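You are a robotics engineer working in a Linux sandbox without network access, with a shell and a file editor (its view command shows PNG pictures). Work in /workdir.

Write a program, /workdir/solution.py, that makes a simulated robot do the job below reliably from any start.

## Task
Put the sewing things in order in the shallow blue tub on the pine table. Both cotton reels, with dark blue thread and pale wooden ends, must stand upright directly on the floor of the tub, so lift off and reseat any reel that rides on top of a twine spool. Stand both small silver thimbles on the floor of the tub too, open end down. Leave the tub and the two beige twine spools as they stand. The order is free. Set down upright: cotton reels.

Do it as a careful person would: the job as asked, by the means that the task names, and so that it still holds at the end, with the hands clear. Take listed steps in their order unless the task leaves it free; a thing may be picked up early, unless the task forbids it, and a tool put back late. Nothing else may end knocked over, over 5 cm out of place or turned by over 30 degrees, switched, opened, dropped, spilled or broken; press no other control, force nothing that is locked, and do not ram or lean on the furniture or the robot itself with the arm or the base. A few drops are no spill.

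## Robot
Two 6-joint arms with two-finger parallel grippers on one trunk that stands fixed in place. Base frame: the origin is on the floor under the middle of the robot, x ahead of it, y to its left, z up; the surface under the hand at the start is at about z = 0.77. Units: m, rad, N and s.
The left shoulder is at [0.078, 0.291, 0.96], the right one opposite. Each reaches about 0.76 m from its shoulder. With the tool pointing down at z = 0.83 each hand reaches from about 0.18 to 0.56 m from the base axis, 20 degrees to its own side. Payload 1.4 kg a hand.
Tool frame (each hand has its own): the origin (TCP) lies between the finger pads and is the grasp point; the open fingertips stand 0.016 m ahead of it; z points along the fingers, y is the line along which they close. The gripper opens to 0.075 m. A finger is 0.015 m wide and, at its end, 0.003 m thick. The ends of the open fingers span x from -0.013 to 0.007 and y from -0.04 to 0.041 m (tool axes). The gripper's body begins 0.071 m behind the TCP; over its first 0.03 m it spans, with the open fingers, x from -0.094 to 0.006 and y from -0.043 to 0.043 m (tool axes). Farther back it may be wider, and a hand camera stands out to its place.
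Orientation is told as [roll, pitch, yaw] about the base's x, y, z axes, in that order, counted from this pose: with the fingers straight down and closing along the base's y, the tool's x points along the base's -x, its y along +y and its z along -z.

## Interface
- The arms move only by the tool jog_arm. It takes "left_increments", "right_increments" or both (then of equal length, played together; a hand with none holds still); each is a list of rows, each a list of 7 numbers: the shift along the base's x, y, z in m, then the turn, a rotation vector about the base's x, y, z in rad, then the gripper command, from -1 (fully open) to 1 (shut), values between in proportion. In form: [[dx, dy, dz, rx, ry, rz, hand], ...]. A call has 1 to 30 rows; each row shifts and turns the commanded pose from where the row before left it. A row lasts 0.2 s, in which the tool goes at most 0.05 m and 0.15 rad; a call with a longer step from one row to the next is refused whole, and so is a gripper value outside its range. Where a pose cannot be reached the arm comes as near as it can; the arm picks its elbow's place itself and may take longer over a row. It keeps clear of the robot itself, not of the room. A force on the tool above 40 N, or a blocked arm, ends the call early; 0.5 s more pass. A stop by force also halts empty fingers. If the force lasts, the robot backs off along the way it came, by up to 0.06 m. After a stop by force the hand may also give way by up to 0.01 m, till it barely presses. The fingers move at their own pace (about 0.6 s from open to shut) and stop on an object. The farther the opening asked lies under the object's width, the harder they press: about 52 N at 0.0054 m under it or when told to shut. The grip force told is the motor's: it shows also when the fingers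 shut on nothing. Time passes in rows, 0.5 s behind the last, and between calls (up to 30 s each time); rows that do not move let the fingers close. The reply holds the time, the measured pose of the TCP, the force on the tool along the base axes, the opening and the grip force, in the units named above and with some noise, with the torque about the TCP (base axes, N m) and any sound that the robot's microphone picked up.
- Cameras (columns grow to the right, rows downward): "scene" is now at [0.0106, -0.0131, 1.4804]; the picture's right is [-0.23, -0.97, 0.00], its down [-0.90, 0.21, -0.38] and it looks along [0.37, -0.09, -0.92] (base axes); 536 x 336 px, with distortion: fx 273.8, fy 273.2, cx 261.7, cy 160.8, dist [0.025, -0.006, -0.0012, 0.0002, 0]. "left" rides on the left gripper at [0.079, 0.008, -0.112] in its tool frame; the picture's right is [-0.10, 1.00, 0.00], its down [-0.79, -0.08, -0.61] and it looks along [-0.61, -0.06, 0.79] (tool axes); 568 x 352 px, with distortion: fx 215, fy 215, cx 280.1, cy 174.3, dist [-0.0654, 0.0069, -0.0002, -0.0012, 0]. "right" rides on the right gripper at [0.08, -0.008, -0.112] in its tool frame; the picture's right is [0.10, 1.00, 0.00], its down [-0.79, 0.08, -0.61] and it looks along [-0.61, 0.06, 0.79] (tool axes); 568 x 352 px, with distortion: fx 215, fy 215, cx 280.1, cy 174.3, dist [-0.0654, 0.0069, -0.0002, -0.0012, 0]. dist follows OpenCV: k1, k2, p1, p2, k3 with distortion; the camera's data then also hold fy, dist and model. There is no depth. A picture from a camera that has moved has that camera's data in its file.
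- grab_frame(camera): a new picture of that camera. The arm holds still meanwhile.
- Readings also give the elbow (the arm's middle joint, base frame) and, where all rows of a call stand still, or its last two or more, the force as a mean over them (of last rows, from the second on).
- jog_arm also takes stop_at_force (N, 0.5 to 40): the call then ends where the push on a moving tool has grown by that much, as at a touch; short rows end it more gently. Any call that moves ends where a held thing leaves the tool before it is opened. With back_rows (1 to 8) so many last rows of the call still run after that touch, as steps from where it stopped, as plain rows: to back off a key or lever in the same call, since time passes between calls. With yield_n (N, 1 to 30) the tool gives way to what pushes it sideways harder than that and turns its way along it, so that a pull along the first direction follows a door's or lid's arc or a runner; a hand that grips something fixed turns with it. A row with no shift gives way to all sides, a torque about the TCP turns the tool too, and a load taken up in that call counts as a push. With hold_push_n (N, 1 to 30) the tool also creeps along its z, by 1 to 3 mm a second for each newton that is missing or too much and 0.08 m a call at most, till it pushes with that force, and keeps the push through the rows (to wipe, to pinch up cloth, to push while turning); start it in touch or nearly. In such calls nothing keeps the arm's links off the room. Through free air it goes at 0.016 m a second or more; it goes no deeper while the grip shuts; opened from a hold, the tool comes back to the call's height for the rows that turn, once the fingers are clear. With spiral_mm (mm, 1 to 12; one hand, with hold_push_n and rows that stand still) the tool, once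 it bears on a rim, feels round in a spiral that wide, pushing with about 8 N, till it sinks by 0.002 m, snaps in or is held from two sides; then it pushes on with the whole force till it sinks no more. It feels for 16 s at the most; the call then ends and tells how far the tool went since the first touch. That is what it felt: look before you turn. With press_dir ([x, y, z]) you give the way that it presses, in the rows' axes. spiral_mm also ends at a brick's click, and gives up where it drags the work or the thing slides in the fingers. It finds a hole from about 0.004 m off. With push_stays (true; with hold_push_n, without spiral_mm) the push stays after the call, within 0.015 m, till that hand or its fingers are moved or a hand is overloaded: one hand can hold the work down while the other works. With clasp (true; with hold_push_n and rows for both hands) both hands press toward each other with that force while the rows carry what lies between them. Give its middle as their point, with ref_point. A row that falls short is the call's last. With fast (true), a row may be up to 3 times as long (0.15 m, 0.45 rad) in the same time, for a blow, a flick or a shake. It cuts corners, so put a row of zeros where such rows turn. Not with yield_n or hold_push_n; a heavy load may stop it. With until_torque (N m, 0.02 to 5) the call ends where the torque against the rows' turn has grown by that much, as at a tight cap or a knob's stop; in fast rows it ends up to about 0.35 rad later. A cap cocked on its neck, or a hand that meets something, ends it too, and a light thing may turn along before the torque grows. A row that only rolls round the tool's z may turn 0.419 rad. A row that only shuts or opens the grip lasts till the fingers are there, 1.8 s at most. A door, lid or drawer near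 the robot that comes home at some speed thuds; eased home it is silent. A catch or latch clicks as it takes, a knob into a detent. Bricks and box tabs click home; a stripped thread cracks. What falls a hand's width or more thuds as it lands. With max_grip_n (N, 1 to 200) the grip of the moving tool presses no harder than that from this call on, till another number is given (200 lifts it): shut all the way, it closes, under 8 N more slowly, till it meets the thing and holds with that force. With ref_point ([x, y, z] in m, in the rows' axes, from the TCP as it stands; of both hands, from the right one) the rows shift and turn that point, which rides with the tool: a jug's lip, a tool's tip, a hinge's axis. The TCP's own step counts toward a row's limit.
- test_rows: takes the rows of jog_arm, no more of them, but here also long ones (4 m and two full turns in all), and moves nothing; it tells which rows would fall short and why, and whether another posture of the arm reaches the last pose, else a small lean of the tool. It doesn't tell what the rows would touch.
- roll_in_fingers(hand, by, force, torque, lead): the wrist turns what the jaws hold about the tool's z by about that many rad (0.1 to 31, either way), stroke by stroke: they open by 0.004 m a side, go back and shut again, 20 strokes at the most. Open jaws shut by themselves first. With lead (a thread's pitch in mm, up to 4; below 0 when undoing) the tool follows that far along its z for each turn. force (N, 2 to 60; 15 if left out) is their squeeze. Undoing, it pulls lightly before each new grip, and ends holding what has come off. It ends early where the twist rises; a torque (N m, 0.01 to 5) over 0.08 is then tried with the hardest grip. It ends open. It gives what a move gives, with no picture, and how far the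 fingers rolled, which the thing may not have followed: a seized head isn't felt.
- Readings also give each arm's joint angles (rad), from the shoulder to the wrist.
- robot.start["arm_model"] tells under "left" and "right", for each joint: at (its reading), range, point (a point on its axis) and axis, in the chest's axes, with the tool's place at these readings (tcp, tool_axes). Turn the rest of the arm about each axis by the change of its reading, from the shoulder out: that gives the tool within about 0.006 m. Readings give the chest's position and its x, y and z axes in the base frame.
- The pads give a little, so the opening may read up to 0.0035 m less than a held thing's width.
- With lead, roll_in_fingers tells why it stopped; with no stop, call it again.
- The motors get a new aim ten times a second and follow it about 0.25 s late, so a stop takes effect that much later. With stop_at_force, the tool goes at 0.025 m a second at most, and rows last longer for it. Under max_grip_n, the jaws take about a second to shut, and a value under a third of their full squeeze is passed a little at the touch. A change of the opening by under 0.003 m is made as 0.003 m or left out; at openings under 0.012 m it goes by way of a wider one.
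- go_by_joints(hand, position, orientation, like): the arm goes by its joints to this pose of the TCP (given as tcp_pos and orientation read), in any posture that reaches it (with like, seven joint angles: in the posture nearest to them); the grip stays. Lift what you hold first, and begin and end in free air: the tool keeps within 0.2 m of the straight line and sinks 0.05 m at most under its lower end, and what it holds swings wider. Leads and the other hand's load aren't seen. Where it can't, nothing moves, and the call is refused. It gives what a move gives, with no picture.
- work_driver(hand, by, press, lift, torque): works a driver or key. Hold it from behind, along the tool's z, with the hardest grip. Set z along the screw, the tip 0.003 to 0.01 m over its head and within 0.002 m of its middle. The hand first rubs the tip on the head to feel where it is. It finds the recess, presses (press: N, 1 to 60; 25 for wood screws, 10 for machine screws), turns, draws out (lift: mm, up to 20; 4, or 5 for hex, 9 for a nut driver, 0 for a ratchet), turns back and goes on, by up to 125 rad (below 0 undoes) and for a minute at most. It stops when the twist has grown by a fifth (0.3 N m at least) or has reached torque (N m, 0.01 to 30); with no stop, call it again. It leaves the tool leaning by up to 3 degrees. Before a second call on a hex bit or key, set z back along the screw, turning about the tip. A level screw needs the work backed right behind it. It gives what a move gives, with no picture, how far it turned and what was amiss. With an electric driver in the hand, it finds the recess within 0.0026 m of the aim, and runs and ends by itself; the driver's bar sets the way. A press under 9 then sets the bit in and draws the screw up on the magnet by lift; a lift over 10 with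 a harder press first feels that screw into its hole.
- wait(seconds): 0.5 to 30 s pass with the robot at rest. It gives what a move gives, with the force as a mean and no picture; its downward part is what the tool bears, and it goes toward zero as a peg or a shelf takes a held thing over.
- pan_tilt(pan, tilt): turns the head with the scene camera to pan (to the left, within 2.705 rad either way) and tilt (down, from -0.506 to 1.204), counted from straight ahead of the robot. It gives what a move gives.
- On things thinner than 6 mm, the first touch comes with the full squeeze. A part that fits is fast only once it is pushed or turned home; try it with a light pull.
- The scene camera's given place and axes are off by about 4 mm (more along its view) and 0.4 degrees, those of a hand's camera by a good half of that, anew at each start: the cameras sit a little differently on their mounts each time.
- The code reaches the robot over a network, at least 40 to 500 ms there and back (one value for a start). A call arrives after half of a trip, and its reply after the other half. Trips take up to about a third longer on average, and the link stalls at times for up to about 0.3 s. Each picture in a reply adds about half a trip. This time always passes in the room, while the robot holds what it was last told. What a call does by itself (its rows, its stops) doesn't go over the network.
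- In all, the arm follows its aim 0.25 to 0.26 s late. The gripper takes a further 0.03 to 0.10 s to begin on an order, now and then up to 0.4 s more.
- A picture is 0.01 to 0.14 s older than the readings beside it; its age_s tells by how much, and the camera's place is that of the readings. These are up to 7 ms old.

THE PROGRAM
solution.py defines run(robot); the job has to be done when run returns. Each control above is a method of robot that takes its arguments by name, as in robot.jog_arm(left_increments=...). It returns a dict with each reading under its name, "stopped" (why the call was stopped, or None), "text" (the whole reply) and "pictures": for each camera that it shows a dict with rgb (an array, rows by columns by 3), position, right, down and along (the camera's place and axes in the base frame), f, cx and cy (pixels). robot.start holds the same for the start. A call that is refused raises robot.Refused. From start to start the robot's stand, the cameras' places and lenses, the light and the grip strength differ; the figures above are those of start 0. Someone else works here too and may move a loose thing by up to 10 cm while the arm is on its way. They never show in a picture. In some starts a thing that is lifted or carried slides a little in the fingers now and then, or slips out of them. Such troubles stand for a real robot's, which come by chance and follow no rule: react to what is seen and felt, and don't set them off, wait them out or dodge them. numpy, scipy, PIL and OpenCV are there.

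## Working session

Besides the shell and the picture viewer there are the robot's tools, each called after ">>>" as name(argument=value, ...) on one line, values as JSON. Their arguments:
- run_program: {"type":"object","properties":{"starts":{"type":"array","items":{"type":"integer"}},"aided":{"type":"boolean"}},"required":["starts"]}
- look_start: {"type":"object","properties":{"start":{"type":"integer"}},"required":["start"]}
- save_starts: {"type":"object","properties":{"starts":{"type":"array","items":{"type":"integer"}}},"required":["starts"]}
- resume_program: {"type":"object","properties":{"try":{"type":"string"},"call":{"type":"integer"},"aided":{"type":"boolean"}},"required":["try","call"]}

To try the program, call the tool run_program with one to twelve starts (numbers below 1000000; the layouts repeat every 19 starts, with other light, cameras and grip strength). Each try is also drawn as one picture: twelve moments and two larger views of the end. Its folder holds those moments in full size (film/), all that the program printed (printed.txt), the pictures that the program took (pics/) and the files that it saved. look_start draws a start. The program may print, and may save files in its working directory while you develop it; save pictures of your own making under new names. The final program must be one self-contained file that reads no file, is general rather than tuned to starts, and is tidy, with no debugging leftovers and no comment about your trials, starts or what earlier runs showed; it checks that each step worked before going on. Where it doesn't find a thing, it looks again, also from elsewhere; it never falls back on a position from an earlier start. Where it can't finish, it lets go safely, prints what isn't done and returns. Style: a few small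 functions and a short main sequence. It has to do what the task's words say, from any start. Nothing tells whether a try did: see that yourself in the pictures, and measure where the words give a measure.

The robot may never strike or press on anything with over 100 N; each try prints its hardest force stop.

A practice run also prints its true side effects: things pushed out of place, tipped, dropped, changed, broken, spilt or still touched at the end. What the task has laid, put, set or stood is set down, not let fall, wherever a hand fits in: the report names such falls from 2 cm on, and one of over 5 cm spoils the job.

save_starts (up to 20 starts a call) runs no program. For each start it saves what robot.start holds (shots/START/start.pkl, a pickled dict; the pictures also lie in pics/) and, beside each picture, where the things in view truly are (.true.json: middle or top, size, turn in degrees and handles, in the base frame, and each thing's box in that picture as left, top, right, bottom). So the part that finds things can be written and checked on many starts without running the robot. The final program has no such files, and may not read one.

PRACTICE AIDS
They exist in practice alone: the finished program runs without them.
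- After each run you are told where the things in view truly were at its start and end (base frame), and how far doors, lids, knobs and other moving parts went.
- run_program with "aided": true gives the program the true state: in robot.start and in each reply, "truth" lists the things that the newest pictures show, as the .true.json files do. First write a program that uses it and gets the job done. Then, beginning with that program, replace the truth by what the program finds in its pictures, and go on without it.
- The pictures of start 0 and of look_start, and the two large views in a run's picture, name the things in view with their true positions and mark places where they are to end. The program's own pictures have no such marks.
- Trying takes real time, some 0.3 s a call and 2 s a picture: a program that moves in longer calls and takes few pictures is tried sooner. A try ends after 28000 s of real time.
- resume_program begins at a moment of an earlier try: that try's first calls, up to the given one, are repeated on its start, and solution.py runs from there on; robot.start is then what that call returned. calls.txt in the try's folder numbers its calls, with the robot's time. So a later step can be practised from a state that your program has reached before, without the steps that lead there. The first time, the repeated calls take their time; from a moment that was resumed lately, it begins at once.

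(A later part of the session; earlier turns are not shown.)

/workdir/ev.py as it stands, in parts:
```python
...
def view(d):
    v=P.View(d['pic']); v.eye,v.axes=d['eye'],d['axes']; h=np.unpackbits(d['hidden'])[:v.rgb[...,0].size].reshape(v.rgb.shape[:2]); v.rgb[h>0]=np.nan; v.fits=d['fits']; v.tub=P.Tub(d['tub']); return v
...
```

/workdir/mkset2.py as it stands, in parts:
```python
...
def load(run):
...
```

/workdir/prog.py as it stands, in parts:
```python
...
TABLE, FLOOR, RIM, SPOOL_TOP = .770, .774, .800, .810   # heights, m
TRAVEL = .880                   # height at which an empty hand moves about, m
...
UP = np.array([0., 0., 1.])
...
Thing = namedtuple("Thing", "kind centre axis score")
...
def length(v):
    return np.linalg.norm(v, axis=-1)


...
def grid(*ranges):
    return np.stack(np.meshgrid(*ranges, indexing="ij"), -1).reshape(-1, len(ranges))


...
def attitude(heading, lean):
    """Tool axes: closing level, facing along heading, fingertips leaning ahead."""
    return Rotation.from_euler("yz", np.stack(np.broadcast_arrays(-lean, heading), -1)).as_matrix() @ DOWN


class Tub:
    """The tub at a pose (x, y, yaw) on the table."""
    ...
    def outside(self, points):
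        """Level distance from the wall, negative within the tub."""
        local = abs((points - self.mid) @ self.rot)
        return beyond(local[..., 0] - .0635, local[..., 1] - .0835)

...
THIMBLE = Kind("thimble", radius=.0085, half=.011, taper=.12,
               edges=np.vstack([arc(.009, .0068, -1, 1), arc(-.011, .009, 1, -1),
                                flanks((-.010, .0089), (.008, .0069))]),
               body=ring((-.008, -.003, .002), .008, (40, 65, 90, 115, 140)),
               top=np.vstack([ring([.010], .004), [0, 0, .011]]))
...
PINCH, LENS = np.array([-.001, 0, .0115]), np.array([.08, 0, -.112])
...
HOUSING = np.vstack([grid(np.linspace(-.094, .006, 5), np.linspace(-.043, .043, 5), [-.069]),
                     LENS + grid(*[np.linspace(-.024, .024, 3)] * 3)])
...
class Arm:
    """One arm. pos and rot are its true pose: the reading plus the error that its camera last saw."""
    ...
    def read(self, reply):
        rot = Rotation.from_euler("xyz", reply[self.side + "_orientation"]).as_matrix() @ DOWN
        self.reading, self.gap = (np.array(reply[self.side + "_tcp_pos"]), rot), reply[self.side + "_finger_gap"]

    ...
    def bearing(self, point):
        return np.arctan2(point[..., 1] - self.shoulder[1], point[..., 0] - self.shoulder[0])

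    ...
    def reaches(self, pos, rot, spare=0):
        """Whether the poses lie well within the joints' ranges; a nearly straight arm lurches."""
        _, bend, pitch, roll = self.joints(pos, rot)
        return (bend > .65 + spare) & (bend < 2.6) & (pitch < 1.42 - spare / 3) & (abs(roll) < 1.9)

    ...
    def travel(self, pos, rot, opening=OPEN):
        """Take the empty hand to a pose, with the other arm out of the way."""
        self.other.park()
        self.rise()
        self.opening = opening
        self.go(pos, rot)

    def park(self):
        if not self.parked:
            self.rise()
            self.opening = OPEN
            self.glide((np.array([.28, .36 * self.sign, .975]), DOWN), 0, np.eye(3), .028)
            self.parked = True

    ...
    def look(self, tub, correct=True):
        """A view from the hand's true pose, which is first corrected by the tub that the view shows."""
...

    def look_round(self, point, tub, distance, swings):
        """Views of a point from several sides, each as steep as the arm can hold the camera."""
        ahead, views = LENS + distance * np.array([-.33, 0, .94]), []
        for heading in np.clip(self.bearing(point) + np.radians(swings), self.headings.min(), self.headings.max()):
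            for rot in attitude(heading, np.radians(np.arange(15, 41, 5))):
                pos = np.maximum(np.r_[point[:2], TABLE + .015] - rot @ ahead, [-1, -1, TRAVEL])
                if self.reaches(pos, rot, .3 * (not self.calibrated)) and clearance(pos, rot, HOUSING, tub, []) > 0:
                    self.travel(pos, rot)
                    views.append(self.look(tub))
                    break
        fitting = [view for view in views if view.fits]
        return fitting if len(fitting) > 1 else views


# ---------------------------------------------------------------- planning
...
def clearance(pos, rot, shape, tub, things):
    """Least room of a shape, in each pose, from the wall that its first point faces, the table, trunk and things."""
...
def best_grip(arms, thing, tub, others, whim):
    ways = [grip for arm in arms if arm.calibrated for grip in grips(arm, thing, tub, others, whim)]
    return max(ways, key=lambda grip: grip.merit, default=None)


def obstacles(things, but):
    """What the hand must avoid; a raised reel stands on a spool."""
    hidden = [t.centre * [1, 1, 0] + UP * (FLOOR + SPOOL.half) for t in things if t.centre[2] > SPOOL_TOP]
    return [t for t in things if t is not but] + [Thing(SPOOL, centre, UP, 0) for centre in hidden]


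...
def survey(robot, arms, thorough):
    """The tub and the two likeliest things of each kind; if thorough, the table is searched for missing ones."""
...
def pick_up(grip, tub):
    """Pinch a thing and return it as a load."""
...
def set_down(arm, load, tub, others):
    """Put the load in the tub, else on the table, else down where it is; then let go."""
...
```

```bash
cd /workdir && cat > t44.py <<'EOF'
import pickle,sys,glob,numpy as np
import prog as P
from prog import *
L=pickle.load(open('runs/020_start127/log.pkl','rb'))
class R: start=L[0][2]
arms=[Arm(R,'left'),Arm(R,'right')]
for a in arms:
    a.error=np.full(6,1e-9); a.seen=[]
    a.travel=lambda pos,rot,opening=0,a=a: a.seen.append((pos,rot))
    class V: fits=True
    a.look=lambda tub: V
for tx in (.40,.50):
  tub=Tub([tx,-.01,0])
  print('tub',tx)
  for x in np.arange(.2,.67,.03):
    row='';row2=''
    for y in np.arange(.33,-.34,-.03):
        p=np.array([x,y,TABLE+.012])
        if tub.outside(p)<.012: row+=' .';row2+=' .'; continue
        arm=min(arms,key=lambda a:length(p-a.shoulder)); 
        row+=' %d'%len(arm.look_round(p,tub,.23,(-35,0,35)))
        if len(sys.argv)>1:
            g=best_grip(arms,Thing(THIMBLE,np.r_[x,y,TABLE+.011],UP,.3),tub,[],lambda n:np.zeros(n))
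            row2+=' '+(g.arm.side[0] if g else '-')
    print('%.2f'%x,row,'   ',row2 if len(sys.argv)>1 else '')
EOF
python3 t44.py
cat > t45.py <<'EOF'
import pickle,glob,numpy as np
for run in sorted(glob.glob('runs/*')):
    try: L=pickle.load(open(run+'/log.pkl','rb'))
    except Exception as e: continue
    seen=[]
    for n,kw,r in L:
        if n in('grab_frame','start') and 'truth' in r:
            for t in r['truth']:
                if t['name'] in('cotton reel','thimble') and 'centre' in t and t['centre'][2]<.787 and t['centre'][2] in (.781,.786) and (t.get('tilt') or 0)<2:
                    c=np.array(t['centre'][:2])
                    if all(np.linalg.norm(c-s)>.02 for _,s in seen): seen.append((t['name'][0],c))
    print(run[5:],' '.join('%s(%d,%d)'%(k,*(1000*c)) for k,c in seen))
EOF
python3 t45.py | tail -75
```

```text
tub 0.4
0.20  0 0 0 0 0 0 0 0 0 1 1 1 1 1 0 0 0 0 0 0 0 0 0     
0.23  0 0 0 0 0 0 1 1 1 1 1 1 1 1 1 1 1 0 0 0 0 0 0     
0.26  0 0 0 0 0 1 1 1 1 1 1 1 1 1 1 1 1 1 0 0 0 0 0     
0.29  0 0 0 1 1 1 1 1 1 2 2 2 2 2 1 1 1 1 1 1 0 0 0     
0.32  2 3 2 3 3 2 2 3 3 2 2 3 2 2 3 3 2 2 3 3 2 3 2     
0.35  3 3 3 3 3 3 3 3 3 . . . . . . 3 3 3 3 3 3 3 3     
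0.38  3 3 3 3 3 3 3 3 3 . . . . . . 3 3 3 3 3 3 3 3     
0.41  3 3 3 3 3 3 3 3 3 . . . . . . 3 3 3 3 3 3 3 3     
0.44  3 3 3 3 3 3 3 3 3 . . . . . . 3 3 3 3 3 3 3 3     
0.47  3 3 3 3 3 3 3 3 3 . . . . . . 3 3 3 3 3 3 3 3     
0.50  3 3 3 3 3 3 3 3 3 3 3 3 3 3 3 3 3 3 3 3 3 3 3     
0.53  3 3 3 3 3 3 3 3 3 3 3 3 3 3 3 3 3 3 3 3 3 3 3     
0.56  3 3 3 3 3 3 3 3 3 3 3 3 3 3 3 3 3 3 3 3 3 3 3     
0.59  3 3 3 3 3 3 3 3 3 3 3 3 3 3 3 3 3 3 3 3 3 3 3     
0.62  3 3 3 3 3 3 3 3 3 3 3 1 3 3 3 3 3 3 3 3 3 3 3     
0.65  3 3 3 3 3 3 3 3 3 1 1 1 1 1 3 3 3 3 3 3 3 3 3     
tub 0.5
0.20  0 0 0 0 0 0 0 0 0 1 1 1 1 1 0 0 0 0 0 0 0 0 0     
0.23  0 0 0 0 0 0 1 1 1 1 1 1 1 1 1 1 1 0 0 0 0 0 0     
0.26  0 0 0 0 0 1 1 1 1 1 1 1 1 1 1 1 1 1 0 0 0 0 0     
0.29  0 0 0 1 1 1 1 1 1 2 2 2 2 2 1 1 1 1 1 1 0 0 0     
0.32  2 3 2 3 3 2 2 3 3 2 2 3 2 2 3 3 2 2 3 3 2 3 2     
0.35  3 3 3 3 3 3 3 3 3 3 3 3 3 3 3 3 3 3 3 3 3 3 3     
0.38  3 3 3 3 3 3 3 3 3 3 3 3 3 3 3 3 3 3 3 3 3 3 3     
0.41  3 3 3 3 3 3 3 3 3 3 3 3 3 3 3 3 3 3 3 3 3 3 3     
0.44  3 3 3 3 3 3 3 3 3 . . . . . . 3 3 3 3 3 3 3 3     
0.47  3 3 3 3 3 3 3 3 3 . . . . . . 3 3 3 3 3 3 3 3     
0.50  3 3 3 3 3 3 3 3 3 . . . . . . 3 3 3 3 3 3 3 3     
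0.53  3 3 3 3 3 3 3 3 3 . . . . . . 3 3 3 3 3 3 3 3     
0.56  3 3 3 3 3 3 3 3 3 . . . . . . 3 3 3 3 3 3 3 3     
0.59  3 3 3 3 3 3 3 3 3 3 3 3 3 3 3 3 3 3 3 3 3 3 3     
0.62  3 3 3 3 3 3 3 3 3 3 3 1 3 3 3 3 3 3 3 3 3 3 3     
0.65  3 3 3 3 3 3 3 3 3 1 1 1 1 1 3 3 3 3 3 3 3 3 3     Traceback (most recent call last):
  File "/workdir/t45.py", line 6, in <module>
    for n,kw,r in L:
        ^^^^^^
ValueError: not enough values to unpack (expected 3, got 2)
```

View /workdir/runs/020_start127/film.png

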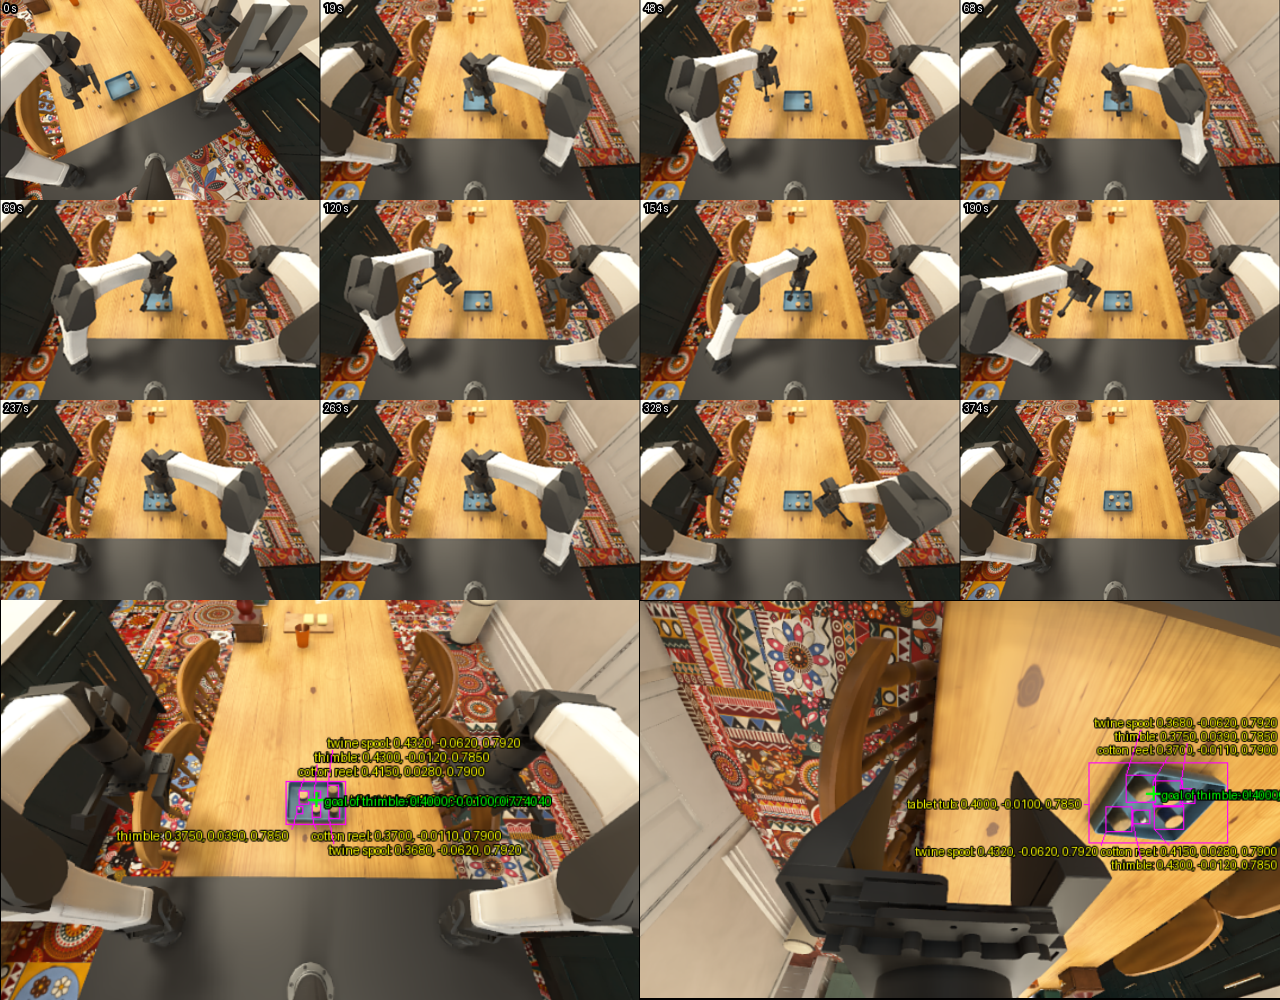

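```bash
cd /workdir && cp prog.py prog_v4.py && python3 - <<'EOF'
s=open('prog.py').read()
a=s.index('    def look_round(');b=s.index('        fitting = [view for view in views if view.fits]')
new='''    def look_round(self, point, tub, distance, swings):
        """Views of a point from several sides, each as near to the wanted side and as steep as the arm allows."""
        headings, leans = grid(self.headings, np.radians(np.arange(5, 41, 5))).T
        rot, ahead = attitude(headings, leans), LENS + distance * np.array([-.33, 0, .94])
        pos = np.maximum(np.r_[point[:2], TABLE + .015] - rot @ ahead, [-1, -1, TRAVEL])
        free = self.reaches(pos, rot, .3 * (not self.calibrated)) & (clearance(pos, rot, HOUSING, tub, []) > 0)
        views = []
        for wanted in self.bearing(point) + np.radians(swings):
            if free.any():
                k = np.where(free, abs(headings - wanted) + .5 * abs(leans - .26), np.inf).argmin()
                self.travel(pos[k], rot[k])
                views.append(self.look(tub))
                free &= abs(headings - headings[k]) > .3
'''
s=s[:a]+new+s[b:]
open('prog.py','w').write(s)
EOF
sed -i 's/    for n,kw,r in L:/    if len(L[0])!=3: continue\n    for n,kw,r in L:/' t45.py; python3 t45.py | tail -75; sed -i 's/np.arange(.2,.67,.03)/np.arange(.2,.67,.03)/; s/np.arange(.33,-.34,-.03)/np.arange(.33,-.01,-.03)/' t44.py; time python3 t44.py g
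```

```text
007_start4 c(370,-120) t(390,200) t(490,200) t(421,87)
007_start5 c(320,-170) t(340,150) t(440,150)
007_start6 c(420,-170) t(440,150) t(540,150) t(522,47)
007_start7 c(370,-170) t(390,150) t(490,150) c(402,-210)
007_start8 c(370,-120) t(390,200) t(490,200) t(475,95)
007_start9 c(320,-170) t(340,150) t(440,150)
008_start0 c(370,-120) t(390,200) t(490,200) t(358,279)
008_start7 c(370,-170) t(390,150) t(490,150) c(305,-205)
009_start0 c(370,-120) t(390,200) t(490,200) c(341,-72)
009_start5 c(320,-170) t(340,150) t(440,150) t(339,179)
009_start7 c(370,-170) t(390,150) t(490,150) t(361,56)
010_start0 c(370,-120) t(390,200) t(490,200)
010_start10 c(420,-170) t(440,150) t(540,150) t(464,136)
010_start12 c(370,-120) t(390,200) t(490,200)
010_start13 c(320,-170) t(340,150) t(440,150)
010_start14 c(420,-170) t(440,150) t(540,150) c(494,-128)
010_start7 c(370,-170) t(390,150) t(490,150)
011_start15 c(370,-170) t(390,150) t(490,150)
011_start16 c(420,-170) t(440,150) t(540,150)
011_start17 c(370,-170) t(390,150) t(490,150)
011_start18 c(370,-170) t(390,150) t(490,150) c(310,-182)
011_start19 c(370,-120) t(390,200) t(490,200)
011_start20 c(320,-170) t(340,150) t(440,150) t(433,201)
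011_start21 c(420,-170) t(440,150) t(540,150)
011_start22 c(370,-170) t(390,150) t(490,150)
011_start23 c(370,-120) t(390,200) t(490,200) c(350,-31)
011_start24 c(320,-170) t(340,150) t(440,150)
011_start25 c(420,-170) t(440,150) t(540,150)
011_start26 c(370,-170) t(390,150) t(490,150)
015_start124 c(420,-170) t(440,150) t(540,150) c(370,-116)
015_start133 c(370,-120) t(390,200) t(490,200) t(579,239)
015_start134 c(320,-170) t(340,150) t(440,150)
015_start140 c(370,-170) t(390,150) t(490,150)
015_start17 c(370,-170) t(390,150) t(490,150) t(427,215)
015_start18 c(370,-170) t(390,150) t(490,150)
015_start22 c(370,-170) t(390,150) t(490,150) t(558,141)
015_start25 c(420,-170) t(440,150) t(540,150)
016_start100 c(320,-170) t(340,150) t(440,150)
016_start101 c(420,-170) t(440,150) t(540,150)
016_start102 c(370,-170) t(390,150) t(490,150)
016_start103 c(370,-120) t(390,200) t(490,200)
016_start104 c(320,-170) t(340,150) t(440,150)
016_start105 c(420,-170) t(440,150) t(540,150) c(328,-199)
017_start102 c(370,-170) t(390,150) t(490,150)
017_start106 c(370,-170) t(390,150) t(490,150) c(310,-109)
017_start107 c(370,-120) t(390,200) t(490,200)
017_start108 c(320,-170) t(340,150) t(440,150)
017_start109 c(420,-170) t(440,150) t(540,150)
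017_start113 c(370,-170) t(390,150) t(490,150)
018_start110 c(370,-170) t(390,150) t(490,150) t(294,134)
018_start111 c(420,-170) t(440,150) t(540,150) c(513,-134)
018_start112 c(370,-170) t(390,150) t(490,150)
018_start114 c(370,-120) t(390,200) t(490,200) t(435,223)
018_start115 c(320,-170) t(340,150) t(440,150)
018_start116 c(420,-170) t(440,150) t(540,150)
018_start117 c(370,-170) t(390,150) t(490,150)
018_start118 c(370,-120) t(390,200) t(490,200)
019_start100 c(320,-170) t(340,150) t(440,150)
019_start101 c(420,-170) t(440,150) t(540,150) c(401,-226)
019_start102 c(370,-170) t(390,150) t(490,150) c(510,-111)
019_start104 c(320,-170) t(340,150) t(440,150)
019_start119 c(320,-170) t(340,150) t(440,150)
019_start120 c(420,-170) t(440,150) t(540,150) t(482,209)
020_start104 c(320,-170) t(340,150) t(440,150) t(475,201)
020_start110 c(370,-170) t(390,150) t(490,150)
020_start118 c(370,-120) t(390,200) t(490,200)
020_start121 c(370,-170) t(390,150) t(490,150)
020_start122 c(370,-120) t(390,200) t(490,200) c(356,-56)
020_start123 c(320,-170) t(340,150) t(440,150)
020_start125 c(370,-170) t(390,150) t(490,150)
020_start126 c(370,-120) t(390,200) t(490,200)
020_start127 c(320,-170) t(340,150) t(440,150)
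020_start128 c(420,-170) t(440,150) t(540,150) c(393,-76)
020_start129 c(370,-170) t(390,150) t(490,150)
020_start130 c(420,-170) t(440,150) t(540,150)
tub 0.4
0.20  0 0 0 0 0 2 2 2 2 2 2 1      - - - - - - - - - - - -
0.23  2 2 3 3 3 3 3 2 2 2 3 3      l l l l l l l l l l l r
0.26  3 3 3 3 3 3 3 3 3 3 3 3      l l l l l l l l l l l r
0.29  3 3 3 3 3 3 3 3 3 3 3 3      l l l l l l l l l l l r
0.32  3 3 3 3 3 3 3 3 3 3 3 3      l l l l l l l l l l l r
0.35  3 3 3 3 3 3 3 3 3 . . .      l l l l l l l l l . . .
0.38  3 3 3 3 3 3 3 3 3 . . .      l l l l l l l l l . . .
0.41  3 3 3 3 3 3 3 3 3 . . .      l l l l l l l l l . . .
0.44  3 3 3 3 3 3 3 3 3 . . .      l l l l l l l l l . . .
0.47  3 3 3 3 3 3 3 3 3 . . .      l l l l l l l l l . . .
0.50  3 3 3 3 3 3 3 3 3 3 3 3      l l l l l l l l l l l l
0.53  3 3 3 3 3 3 3 3 3 3 3 3      l l l l l l l l l l l l
0.56  3 3 3 3 3 3 3 3 3 3 3 3      l l l l l l l l l l l l
0.59  3 3 3 3 3 3 3 3 3 3 3 3      l l l l l l l l l l l l
0.62  3 3 3 3 3 3 3 3 3 3 3 3      l l l l l l l l l l l l
0.65  3 3 3 3 3 3 3 3 3 3 3 2      l l l l l l l l l l - -
tub 0.5
0.20  0 0 0 0 0 2 2 2 2 2 2 1      - - - - - - - - - - - -
0.23  2 2 3 3 3 3 3 2 2 2 3 3      l l l l l l l l l l l r
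0.26  3 3 3 3 3 3 3 3 3 3 3 3      l l l l l l l l l l l r
0.29  3 3 3 3 3 3 3 3 3 3 3 3      l l l l l l l l l l l r
0.32  3 3 3 3 3 3 3 3 3 3 3 3      l l l l l l l l l l l r
0.35  3 3 3 3 3 3 3 3 3 3 3 3      l l l l l l l l l l l r
0.38  3 3 3 3 3 3 3 3 3 3 3 3      l l l l l l l l l l l r
0.41  3 3 3 3 3 3 3 3 3 3 3 3      l l l l l l l l l l l r
0.44  3 3 3 3 3 3 3 3 3 . . .      l l l l l l l l l . . .
0.47  3 3 3 3 3 3 3 3 3 . . .      l l l l l l l l l . . .
0.50  3 3 3 3 3 3 3 3 3 . . .      l l l l l l l l l . . .
0.53  3 3 3 3 3 3 3 3 3 . . .      l l l l l l l l l . . .
0.56  3 3 3 3 3 3 3 3 3 . . .      l l l l l l l l l . . .
0.59  3 3 3 3 3 3 3 3 3 3 3 3      l l l l l l l l l - - -
0.62  3 3 3 3 3 3 3 3 3 3 3 3      l l l l l l l l l l l -
0.65  3 3 3 3 3 3 3 3 3 3 3 2      l l l l l l l l l l - -
real	1m35.996s
user	1m20.180s
sys	0m15.595s
```

```bash
cd /workdir && cat > premove.py <<'EOF'

# ---------------- practice harness: shift the loose things by 10 cm first ----------------
_job = _run
def _run(robot):
    global resting_spots
    keep = resting_spots
    rng = np.random.default_rng(int(abs(robot.start['left_tcp_pos'][0]) * 1e4))
    arms = left, right = Arm(robot, "left"), Arm(robot, "right")
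    left.other, right.other = right, left
    tub, things = survey(robot, arms, False)
    for thing in [t for t in things if tub.outside(t.centre) > 0]:
        near = thing.centre[0] < .44
        for _ in range(100):
            a = (np.pi if near else 0) + rng.uniform(-.9, .9) * (1 if near else 1.5)
            spot = np.r_[thing.centre[:2] + .1 * np.array([np.cos(a), np.sin(a)]), TABLE]
            if tub.outside(spot) > .03 and all(length((t.centre - spot)[:2]) > .04 for t in things): break
        resting_spots = lambda *a: (spot[None], np.zeros(1))
        others = obstacles(things, thing)
        try:
            grip = best_grip(arms, thing, tub, others, np.zeros)
            print('PREMOVE', thing.kind.name, thing.centre.round(3), spot.round(3), bool(grip))
            if grip:
                set_down(grip.arm, pick_up(grip, tub), tub, others)
                things = [t for t in things if t is not thing] + [thing._replace(centre=spot + UP * thing.kind.half)]
        except Setback as e:
            print('PREMOVE setback', e)
    resting_spots = keep
    for arm in arms: arm.park()
    robot.start = robot.wait(seconds=.5)
    _job(robot)
EOF
cat prog.py wrap.py premove.py > solution.py && python3 -c "import solution"
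```

```text
(no output)
```

>>> run_program(starts=[127,100,128,130,104,129], aided=true)

```text
start 127: the program ran to its end; ended at 501 s after 293 calls; force stops 0; side effects: none; picture: runs/021_start127/film.png
truly, at the start (base frame, m): cotton reel middle [0.368, -0.062, 0.826], turned 90.0 degrees; tablet tub top [0.4, -0.01, 0.774], turned 90.0 degrees; cotton reel middle [0.32, -0.17, 0.786], turned 90.0 degrees; thimble middle [0.34, 0.15, 0.781], turned 90.0 degrees; thimble middle [0.44, 0.15, 0.781], turned 90.0 degrees; tablet tub middle [0.4, -0.01, 0.785], turned 90.0 degrees; twine spool middle [0.368, -0.062, 0.792], turned 90.0 degrees; twine spool middle [0.432, -0.062, 0.792], turned 90.0 degrees
truly, at the end (base frame, m): cotton reel middle [0.373, -0.011, 0.79], turned 99.0 degrees; tablet tub top [0.4, -0.01, 0.774], turned 90.0 degrees; cotton reel middle [0.425, 0.001, 0.79], turned 89.0 degrees; thimble middle [0.427, 0.038, 0.785], turned 21.0 degrees; thimble middle [0.375, 0.038, 0.785], turned 90.0 degrees; twine spool middle [0.368, -0.062, 0.792], turned 90.0 degrees; twine spool middle [0.432, -0.062, 0.792], turned 90.0 degrees; tablet tub middle [0.4, -0.01, 0.785], turned 90.0 degrees
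PREMOVE cotton reel [ 0.307 -0.171  0.786] [ 0.233 -0.104  0.77 ] True
PREMOVE thimble [0.43  0.153 0.781] [0.338 0.113 0.77 ] True
PREMOVE thimble [0.33  0.154 0.781] [0.23  0.157 0.77 ] True
Done.

start 100: the program ran to its end; ended at 692 s after 371 calls; force stops 0; side effects: none; picture: runs/021_start100/film.png
truly, at the start (base frame, m): cotton reel middle [0.368, -0.062, 0.826], turned 90.0 degrees; tablet tub top [0.4, -0.01, 0.774], turned 90.0 degrees; cotton reel middle [0.32, -0.17, 0.786], turned 90.0 degrees; thimble middle [0.34, 0.15, 0.781], turned 90.0 degrees; thimble middle [0.44, 0.15, 0.781], turned 90.0 degrees; twine spool middle [0.368, -0.062, 0.792], turned 90.0 degrees; tablet tub middle [0.4, -0.01, 0.785], turned 90.0 degrees; twine spool middle [0.432, -0.062, 0.792], turned 90.0 degrees
truly, at the end (base frame, m): cotton reel middle [0.37, 0.001, 0.79], turned 89.0 degrees; tablet tub top [0.4, -0.01, 0.774], turned 90.0 degrees; cotton reel middle [0.431, -0.005, 0.79], turned 70.0 degrees; thimble middle [0.369, 0.041, 0.785], turned 10.0 degrees; thimble middle [0.432, 0.041, 0.785], turned 111.0 degrees; twine spool middle [0.368, -0.062, 0.792], turned 90.0 degrees; twine spool middle [0.432, -0.062, 0.792], turned 90.0 degrees; tablet tub middle [0.4, -0.01, 0.785], turned 90.0 degrees
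PREMOVE cotton reel [ 0.327 -0.171  0.786] [ 0.228 -0.186  0.77 ] True
PREMOVE thimble [0.346 0.152 0.781] [0.247 0.171 0.77 ] True
PREMOVE thimble [0.445 0.152 0.781] [0.532 0.102 0.77 ] True
Trying again: the right arm stopped short
Trying again: the right arm stopped short
Done.

start 128: the program ran to its end; ended at 538 s after 294 calls; force stops 0; side effects: none; picture: runs/021_start128/film.png
truly, at the start (base frame, m): cotton reel middle [0.468, -0.062, 0.826], turned 90.0 degrees; tablet tub top [0.5, -0.01, 0.774], turned 90.0 degrees; cotton reel middle [0.42, -0.17, 0.786], turned 90.0 degrees; thimble middle [0.44, 0.15, 0.781], turned 90.0 degrees; thimble middle [0.54, 0.15, 0.781], turned 90.0 degrees; twine spool middle [0.468, -0.062, 0.792], turned 90.0 degrees; twine spool middle [0.532, -0.062, 0.792], turned 90.0 degrees; tablet tub middle [0.5, -0.01, 0.785], turned 90.0 degrees
truly, at the end (base frame, m): cotton reel middle [0.474, -0.008, 0.79], turned 70.0 degrees; tablet tub top [0.5, -0.01, 0.774], turned 90.0 degrees; cotton reel middle [0.527, -0.01, 0.79], turned 80.0 degrees; thimble middle [0.475, 0.039, 0.785], turned 109.0 degrees; thimble middle [0.523, 0.04, 0.785], turned 102.0 degrees; twine spool middle [0.468, -0.062, 0.792], turned 90.0 degrees; twine spool middle [0.532, -0.062, 0.792], turned 90.0 degrees
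PREMOVE cotton reel [ 0.423 -0.175  0.786] [ 0.348 -0.108  0.77 ] True
PREMOVE thimble [0.443 0.152 0.781] [0.467 0.249 0.77 ] True
PREMOVE thimble [0.542 0.151 0.781] [0.637 0.182 0.77 ] True
Done.

start 130: the program ran to its end; ended at 485 s after 292 calls; force stops 0; side effects: none; picture: runs/021_start130/film.png
truly, at the start (base frame, m): cotton reel middle [0.468, -0.062, 0.826], turned 90.0 degrees; tablet tub top [0.5, -0.01, 0.774], turned 90.0 degrees; cotton reel middle [0.42, -0.17, 0.786], turned 90.0 degrees; thimble middle [0.44, 0.15, 0.781], turned 90.0 degrees; thimble middle [0.54, 0.15, 0.781], turned 90.0 degrees; twine spool middle [0.468, -0.062, 0.792], turned 90.0 degrees; tablet tub middle [0.5, -0.01, 0.785], turned 90.0 degrees; twine spool middle [0.532, -0.062, 0.792], turned 90.0 degrees
truly, at the end (base frame, m): cotton reel middle [0.474, -0.009, 0.79], turned 70.0 degrees; tablet tub top [0.5, -0.01, 0.774], turned 90.0 degrees; cotton reel middle [0.531, -0.009, 0.79], turned 81.0 degrees; thimble middle [0.475, 0.039, 0.785], turned 109.0 degrees; thimble middle [0.526, 0.039, 0.785], turned 108.0 degrees; twine spool middle [0.468, -0.062, 0.792], turned 90.0 degrees; twine spool middle [0.532, -0.062, 0.792], turned 90.0 degrees
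PREMOVE cotton reel [ 0.419 -0.171  0.786] [ 0.352 -0.245  0.77 ] True
PREMOVE thimble [0.441 0.151 0.781] [0.528 0.199 0.77 ] True
PREMOVE thimble [0.541 0.15  0.781] [0.594 0.235 0.77 ] True
Done.

start 104: the program ran to its end; ended at 565 s after 291 calls; force stops 0; side effects: none; picture: runs/021_start104/film.png
truly, at the start (base frame, m): cotton reel middle [0.368, -0.062, 0.826], turned 90.0 degrees; tablet tub top [0.4, -0.01, 0.774], turned 90.0 degrees; cotton reel middle [0.32, -0.17, 0.786], turned 90.0 degrees; thimble middle [0.34, 0.15, 0.781], turned 90.0 degrees; thimble middle [0.44, 0.15, 0.781], turned 90.0 degrees; twine spool middle [0.368, -0.062, 0.792], turned 90.0 degrees; twine spool middle [0.432, -0.062, 0.792], turned 90.0 degrees; tablet tub middle [0.4, -0.01, 0.785], turned 90.0 degrees
truly, at the end (base frame, m): cotton reel middle [0.371, -0.01, 0.79], turned 99.0 degrees; tablet tub top [0.4, -0.01, 0.774], turned 90.0 degrees; cotton reel middle [0.43, 0.003, 0.79], turned 100.0 degrees; thimble middle [0.373, 0.041, 0.785], turned 110.0 degrees; thimble middle [0.426, 0.04, 0.785], turned 20.0 degrees; twine spool middle [0.368, -0.062, 0.792], turned 90.0 degrees; twine spool middle [0.432, -0.062, 0.792], turned 90.0 degrees; tablet tub middle [0.4, -0.01, 0.785], turned 90.0 degrees
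PREMOVE cotton reel [ 0.321 -0.167  0.786] [ 0.224 -0.191  0.77 ] True
PREMOVE thimble [0.44  0.154 0.781] [0.477 0.247 0.77 ] True
PREMOVE thimble [0.341 0.154 0.781] [0.249 0.194 0.77 ] True
Done.

start 129: the program ran to its end; ended at 493 s after 277 calls; force stops 0; side effects: none; picture: runs/021_start129/film.png
truly, at the start (base frame, m): cotton reel middle [0.418, -0.062, 0.826], turned 90.0 degrees; tablet tub top [0.45, -0.01, 0.774], turned 90.0 degrees; cotton reel middle [0.37, -0.17, 0.786], turned 90.0 degrees; thimble middle [0.39, 0.15, 0.781], turned 90.0 degrees; thimble middle [0.49, 0.15, 0.781], turned 90.0 degrees; tablet tub middle [0.45, -0.01, 0.785], turned 90.0 degrees; twine spool middle [0.418, -0.062, 0.792], turned 90.0 degrees; twine spool middle [0.482, -0.062, 0.792], turned 90.0 degrees
truly, at the end (base frame, m): cotton reel middle [0.421, 0.003, 0.79], turned 89.0 degrees; tablet tub top [0.45, -0.01, 0.774], turned 90.0 degrees; cotton reel middle [0.479, -0.011, 0.79], turned 79.0 degrees; thimble middle [0.48, 0.04, 0.785], turned 103.0 degrees; thimble middle [0.422, 0.041, 0.785], turned 17.0 degrees; twine spool middle [0.418, -0.062, 0.792], turned 90.0 degrees; twine spool middle [0.482, -0.062, 0.792], turned 90.0 degrees; tablet tub middle [0.45, -0.01, 0.785], turned 90.0 degrees
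PREMOVE cotton reel [ 0.366 -0.17   0.786] [ 0.284 -0.113  0.77 ] True
PREMOVE thimble [0.383 0.154 0.781] [0.308 0.22  0.77 ] True
PREMOVE setback the thimble is not seen where it was
PREMOVE thimble [0.483 0.154 0.781] [0.583 0.153 0.77 ] True
Done.
```

```bash
cd /workdir && python3 - <<'EOF'
import pickle,numpy as np
np.set_printoptions(suppress=True,precision=3,linewidth=200)
L=pickle.load(open('runs/021_start100/log.pkl','rb'))
call=0;prev=None
for n,kw,r in L:
    if n not in('note','start'): call+=1
    if n=='jog_arm':
        if r['stopped'] or 'out of reach' in r['text']:
            s='left' if 'left_increments' in kw else 'right'
            print(call,s,prev[s+'_tcp_pos'],prev[s+'_orientation'],'->',r[s+'_tcp_pos'],r[s+'_orientation'],'cmd',np.sum(kw[s+'_increments'],0)[:6],len(kw[s+'_increments']))
            print(r['text'][:700]); print(r[s+'_joint angles'],r[s+'_wrist_force'])
        prev=r
EOF
python3 stats.py 'runs/021*'; python3 story.py runs/021_start100 80 400 | grep -v "refine\|hold\|TRUTH" | cut -c1-200
```

```text
183 right [0.2169, -0.1735, 0.8255] [-0.038, -0.347, 1.531] -> [0.2162, -0.1723, 0.816] [-0.038, -0.349, 1.534] cmd [-0.001  0.001 -0.015  0.001 -0.001  0.003] 4
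time_s: 326.3
left_tcp_pos: [0.2759, 0.3606, 0.9734]
left_orientation: [0.007, 0.005, 0.005]
left_wrist_force: [-0.8, -0.9, -1.6]
left_ft_torque: [0.0, 0.01, 0.03]
left_finger_gap: 0.0746
left_finger_force: 0.1
left_joint angles: [-0.225, -0.016, 0.0, 1.868, 1.293, 1.578, -0.22]
left_elbow: [0.0751, 0.3029, 1.2239]
right_tcp_pos: [0.2162, -0.1723, 0.816]
right_orientation: [-0.038, -0.349, 1.534]
right_wrist_force: [0.2, -0.5, 1.7]
right_ft_torque: [-0.02, 0.01, 0.02]
right_finger_gap: 0.0477
right_finger_force: 0.1
right_joint angles: [0.646, -0.175, 0.0, 2.679, 0.382, 1.328, -0.85]
right_elbow: [0.039, -0.3148, 1.22]
right hand out of reach, approached as far as the arm can: row 3 (row 3: 
[0.646, -0.175, 0.0, 2.679, 0.382, 1.328, -0.85] [0.2, -0.5, 1.7]
223 right [0.2168, -0.1743, 0.8166] [-0.047, -0.433, 1.541] -> [0.2167, -0.1743, 0.8166] [-0.047, -0.433, 1.541] cmd [ 0.     0.    -0.015 -0.001 -0.004 -0.006] 4
time_s: 405.9
left_tcp_pos: [0.2744, 0.359, 0.9748]
left_orientation: [0.007, 0.004, 0.0]
left_wrist_force: [-2.3, -0.9, -1.2]
left_ft_torque: [0.02, -0.02, 0.03]
left_finger_gap: 0.0746
left_finger_force: 0.1
left_joint angles: [-0.218, -0.024, 0.0, 1.871, 1.297, 1.578, -0.218]
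left_elbow: [0.0729, 0.303, 1.224]
right_tcp_pos: [0.2167, -0.1743, 0.8166]
right_orientation: [-0.047, -0.433, 1.541]
right_wrist_force: [-0.3, -0.8, 2.4]
right_ft_torque: [-0.05, 0.09, -0.01]
right_finger_gap: 0.0477
right_finger_force: 0.1
right_joint angles: [0.576, -0.229, 0.0, 2.728, 0.346, 1.248, -0.906]
right_elbow: [0.0271, -0.322, 1.2169]
right hand out of reach, approached as far as the arm can: row 1 (row
[0.576, -0.229, 0.0, 2.728, 0.346, 1.248, -0.906] [-0.3, -0.8, 2.4]
021_start100 r8 692s re0.18 reT0.25 spT0.27 th0.17 thT0.16 ref0.14 nofit16/125 tilt3 xy4 z-4..2 nudge0 moved 0.00 F (183, 'None') (223, 'None')
021_start104 r6 565s re0.19 reT0.26 spT0.28 th0.19 thT0.19 ref0.18 nofit14/95 tilt1 xy3 z-1..2 nudge0 moved F
021_start127 r6 501s re0.16 reT0.26 spT0.26 th0.22 thT0.18 ref0.32 nofit14/95 tilt5 xy5 z-7..2 nudge0 moved F
021_start128 r6 537s re0.28 reT0.34 spT0.17 th0.22 thT0.26 ref0.90 nofit19/95 tilt2 xy7 z-2..5 nudge0 moved F
021_start129 r6 493s re0.20 reT0.27 spT0.26 th0.27 thT0.20 ref0.86 nofit13/91 tilt3 xy3 z-1..2 nudge0 moved 0.00 0.00 F
021_start130 r6 485s re0.27 reT0.27 spT0.24 th0.17 thT0.20 ref0.77 nofit18/95 tilt2 xy4 z-4..3 nudge0 moved F 126:th-lie0.11 177:th-lie0.11 222:th-lie0.11
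81   held (0,0,12) [-0.258 -0.    -0.966]
81 goal ('(525,100,770)', 'h-15 l14', np.float64(0.0453))
97 == ROUND tub off (7,2,0)
97 spots ['(535,103)', '(217,-185)', '(244,175)']
106 find 3.6s ++++ spoo up 0.36 (1,0,0) | reel up 0.26 (0,-1,0)
112 find 0.6s +++ reel up 0.18 (0,-1,0)
119 find 0.6s +++ thim up 0.30 (-1,0,0)
125 find 0.6s +++ thim up 0.21 (-2,-1,0)
125 grip 1.9s reel up 0.26 (0,-1,0) ('right', 'h25 l5', np.float64(0.0596))
135   held (-4,0,6) [-0.08   0.    -0.997]
135 goal ('(372,2,774)', 'h25 l5', np.float64(0.0757))
148 == ROUND tub off (7,2,0)
148 spots ['(535,103)', '(214,-188)', '(244,175)']
157 find 3.4s ++++ spoo up 0.36 (1,0,0) | reel up 0.30 (0,0,0) | spoo up 0.29 (1,0,0)
163 find 0.7s +++ reel up 0.18 (1,-1,0)
170 find 0.6s +++ thim up 0.30 (-1,0,0)
176 find 0.6s +++ thim up 0.21 (-2,-1,0)
176 grip 1.8s reel up 0.18 (1,-1,0) ('right', 'h85 l14', np.float64(0.0587))
187 == ROUND tub off (7,2,0)
187 spots ['(214,-185)', '(535,103)', '(244,175)']
196 find 3.1s ++++ spoo up 0.37 (1,0,0) | reel up 0.31 (0,0,0) | spoo up 0.29 (1,0,0)
202 find 0.6s +++ reel up 0.19 (1,-1,0)
209 find 0.6s +++ thim up 0.30 (-1,0,0)
215 find 0.6s +++ thim up 0.22 (-2,-1,0)
215 grip 1.7s reel up 0.19 (1,-1,0) ('right', 'h85 l19', np.float64(0.0585))
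227 == ROUND tub off (7,2,0)
227 spots ['(535,103)', '(214,-188)', '(244,175)']
236 find 3.4s ++++ spoo up 0.36 (1,0,0) | reel up 0.31 (0,0,0) | spoo up 0.29 (1,0,0)
242 find 0.6s +++ reel up 0.19 (1,-1,0)
249 find 0.6s +++ thim up 0.31 (-1,0,0)
255 find 0.6s +++ thim up 0.21 (-3,-1,0)
255 grip 1.8s reel up 0.19 (1,-1,0) ('right', 'h95 l29', np.float64(0.0582))
265   held (0,0,11) [-0.494 -0.    -0.87 ]
265 goal ('(428,-10,774)', 'h5 l30', np.float64(0.0717))
279 == ROUND tub off (7,2,0)
279 spots ['(535,103)', '(244,175)']
288 find 3.0s ++++ reel up 0.38 (1,0,0) | spoo up 0.35 (1,0,0) | reel up 0.31 (0,0,0) | spoo up 0.29 (1,0,0)
295 find 0.6s +++ thim up 0.30 (-1,0,0)
301 find 0.6s +++ thim up 0.23 (-2,-1,0)
301 grip 0.7s thim up 0.30 (-1,0,0) ('left', 'h-15 l24', np.float64(0.0537))
310   held (0,0,11) [-0.422 -0.    -0.906]
310 goal ('(428,40,774)', 'h5 l25', np.float64(0.0754))
323 == ROUND tub off (7,1,0)
323 spots ['(244,175)']
332 find 3.4s ++++ reel up 0.38 (1,0,0) | spoo up 0.37 (0,0,0) | reel up 0.31 (0,0,0) | thim up 0.29 (0,1,0) | spoo up 0.27 (1,0,0)
339 find 0.6s +++ thim up 0.17 (-1,1,0)
339 grip 1.8s thim up 0.17 (-1,1,0) ('left', 'h-75 l14', np.float64(0.0608))
348   held (0,0,11) [-0.261 -0.    -0.965]
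348 goal ('(372,40,774)', 'h-95 l14', np.float64(0.0727))
361 == ROUND tub off (7,1,0)
361 spots []
370 find 3.4s ++++ reel up 0.38 (1,0,0) | spoo up 0.37 (0,0,0) | reel up 0.31 (0,0,0) | thim up 0.29 (0,1,0) | spoo up 0.29 (1,0,0) | thim up 0.16 (-1,-1,0)
```

```bash
cd /workdir && for f in runs/*/printed.txt; do if grep -qi "slip\|stopped short\|missed" $f; then echo "$f: $(grep -i 'slip\|stopped short\|missed' $f | sort | uniq -c | tr '\n' ';' | cut -c1-200)"; fi; done; ls -d runs/* | wc -l; cat drop.py; cat stats.py
```

```text
runs/008_start0/printed.txt:       1 Trying again: the fingers missed the thimble;
runs/009_start5/printed.txt:       1 the left arm stopped short;
runs/016_start100/printed.txt:       1 Trying again: the cotton reel slipped out;
runs/016_start101/printed.txt:       1 Trying again: the cotton reel slipped out;
runs/016_start102/printed.txt:       1     raise Setback(f"the {self.side} arm stopped short");      1 <run_path>.Setback: the left arm stopped short;     15 Trying again: the left arm stopped short;
runs/016_start104/printed.txt:       1 Trying again: the cotton reel slipped out;      1 Trying again: the fingers missed the thimble;      1 Trying again: the thimble slipped out;
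runs/016_start105/printed.txt:       1 Trying again: the cotton reel slipped out;
runs/017_start106/printed.txt:       1 the fingers missed the cotton reel;      1 the left arm stopped short;
runs/017_start113/printed.txt:       1 the fingers missed the thimble;
runs/019_start100/printed.txt:       1 Trying again: the cotton reel slipped out;      1 Trying again: the thimble slipped out;
runs/019_start101/printed.txt:       2 Trying again: the cotton reel slipped out;
runs/019_start102/printed.txt:       1 Trying again: the cotton reel slipped out;      4 Trying again: the fingers missed the thimble;      2 Trying again: the thimble slipped out;
runs/019_start104/printed.txt:       1 Trying again: the cotton reel slipped out;      1 Trying again: the thimble slipped out;
runs/019_start119/printed.txt:       1 Trying again: the cotton reel slipped out;      1 Trying again: the fingers missed the thimble;      1 Trying again: the thimble slipped out;
runs/019_start120/printed.txt:       1 Trying again: the cotton reel slipped out;
runs/020_start128/printed.txt:       1 Trying again: the left arm stopped short;
runs/021_start100/printed.txt:       2 Trying again: the right arm stopped short;
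92


# ---------------- practice of recovery: let go of some things on the way ----------------
_carry = carry
_state = dict(n=0, rng=None, plan=None)
def carry(arm, load, goal, others):
    if _state['rng'] is None:
        _state['rng'] = np.random.default_rng(int(arm.robot.start['pictures']['scene']['rgb'].sum()) + SEED)
        _state['plan'] = {int(_state['rng'].integers(0, 2)), int(_state['rng'].integers(3, 5))}
    rng = _state['rng']; k = _state['n']; _state['n'] += 1
    if k not in _state['plan']:
        return _carry(arm, load, goal, others)
    here = arm.pos + arm.rot @ load.centre; f = rng.uniform(0, 1.0)
    spot = np.r_[(here + f * (goal.spot - here))[:2], goal.spot[2]]
    heading = np.arctan2(-arm.rot[0, 1], arm.rot[1, 1]); lean = np.arcsin(np.cross(arm.rot[:, 1], UP) @ arm.rot[:, 2])
    rot = attitude(heading, min(lean + rng.uniform(*TIP), .85))
    _carry(arm, load, Goal(0, spot, rot), others)
    print('practice drop', load.kind.name, round(f, 2))
    arm.set_opening(2 * load.kind.radius + .008); arm.set_opening(0)
    arm.go(release_point(load, np.r_[goal.spot[:2], .835], goal.rot), goal.rot, step=.016)
SEED, TIP = 0, (.2, .6)
import pickle,numpy as np,sys,glob,collections,os
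def pose(ax): return 'up' if ax[2]>.9 else 'inv' if ax[2]<-.9 else 'lie'
for run in sorted(sum([glob.glob(a) for a in sys.argv[1:]],[]),key=lambda r:(r.split('_')[0],int(r.split('start')[1]))):
    if not os.path.exists(run+'/log.pkl'): continue
    L=pickle.load(open(run+'/log.pkl','rb')); low={};false=[];ref=[];tilt=[];gaps=[];nofit=looks=rounds=0;first={};nudge=0;stops=[];T=[];off=np.zeros(3);top=None;rel=[];moved=[];goal=None;perr=[];lastref=None;call=0
    for n,kw,r in L:
        if n not in('note','start'): call+=1
        if n in('grab_frame','start') and 'truth' in r:
            T=[t for t in r['truth'] if 'centre' in t]
            for t in r['truth']:
                if 'tub' in t['name']: top=np.array(t.get('top') or t['centre'])*[1,1,0]; nudge=max(nudge,np.linalg.norm(top-first.setdefault('tub',top)))
            for t in T:
                if t['name']=='twine spool':
                    c=np.array(t['centre']); k=c[0]>top[0] if top is not None else None
                    if k is not None: nudge=max(nudge,np.linalg.norm(c-first.setdefault(k,c)))
        if n=='jog_arm':
            time=r['time_s']
            if r['stopped'] or 'out of reach' in r['text']: stops.append((call,str(r['stopped'])[:40]))
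        if n!='note': continue
        nm=kw['name'];A=kw['args']
        if nm=='locate_tub':
            rounds+=1
            if r and top is not None: off=r['mid']-top
        def err(t):
            same=[np.array(x['centre'])-(t['centre']-off) for x in T if x['name']==t['kind']]
            return min(map(np.linalg.norm,same),default=1)
        if nm=='find':
            for t in r:
                k=t['kind'].split()[-1][:2]+('T' if abs((t['centre']-off-top)[0])<.064 and abs((t['centre']-off-top)[1])<.084 else '')
                if err(t)<.008 and pose(t['axis'])=='up': low[k]=min(low.get(k,1),t['score'])
                else: false.append('%d:%s-%s%.2f'%(call,k,pose(t['axis']),t['score']))
        if nm=='look': looks+=1; nofit+=not r['fits']
        if nm=='refine':
            lastref=r
            if err(r)<.012: ref.append(r['score']/A[1]['score'])
            else: moved.append('%.2f'%(r['score']/A[1]['score']))
        if nm=='pick_up': gaps.append(A and kw['args'][0]['thing']['kind'][0])
        if nm=='check_hold':
            h=min((x for x in T if x['name']==A[1]['kind']),key=lambda x:np.linalg.norm(np.array(x['centre'])-A[0]['pos']),default=None)
            if h:
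                c=A[0]['pos']+A[0]['rot']@r['centre']-off; ax=A[0]['rot']@r['axis']
                tilt.append(h.get('tilt',0)); perr.append(np.array(h['centre'])-c)
    perr=np.array(perr+[[0,0,0]])
    print(run[5:],'r%d %ds'%(rounds,time),' '.join('%s%.2f'%(k,low[k]) for k in sorted(low)),'ref%.2f'%min(ref+[9]),'nofit%d/%d'%(nofit,looks),'tilt%d'%max(tilt+[0]),'xy%.0f z%.0f..%.0f'%(np.linalg.norm(perr[:,:2],axis=1).max()*1e3,perr[:,2].min()*1e3,perr[:,2].max()*1e3),'nudge%.0f'%(nudge*1e3),'moved',*moved,'F',*false[:6],*stops)
```

```bash
cd /workdir && cat prog.py wrap.py drop.py > solution.py && python3 -c "import solution"
```

```text
(no output)
```

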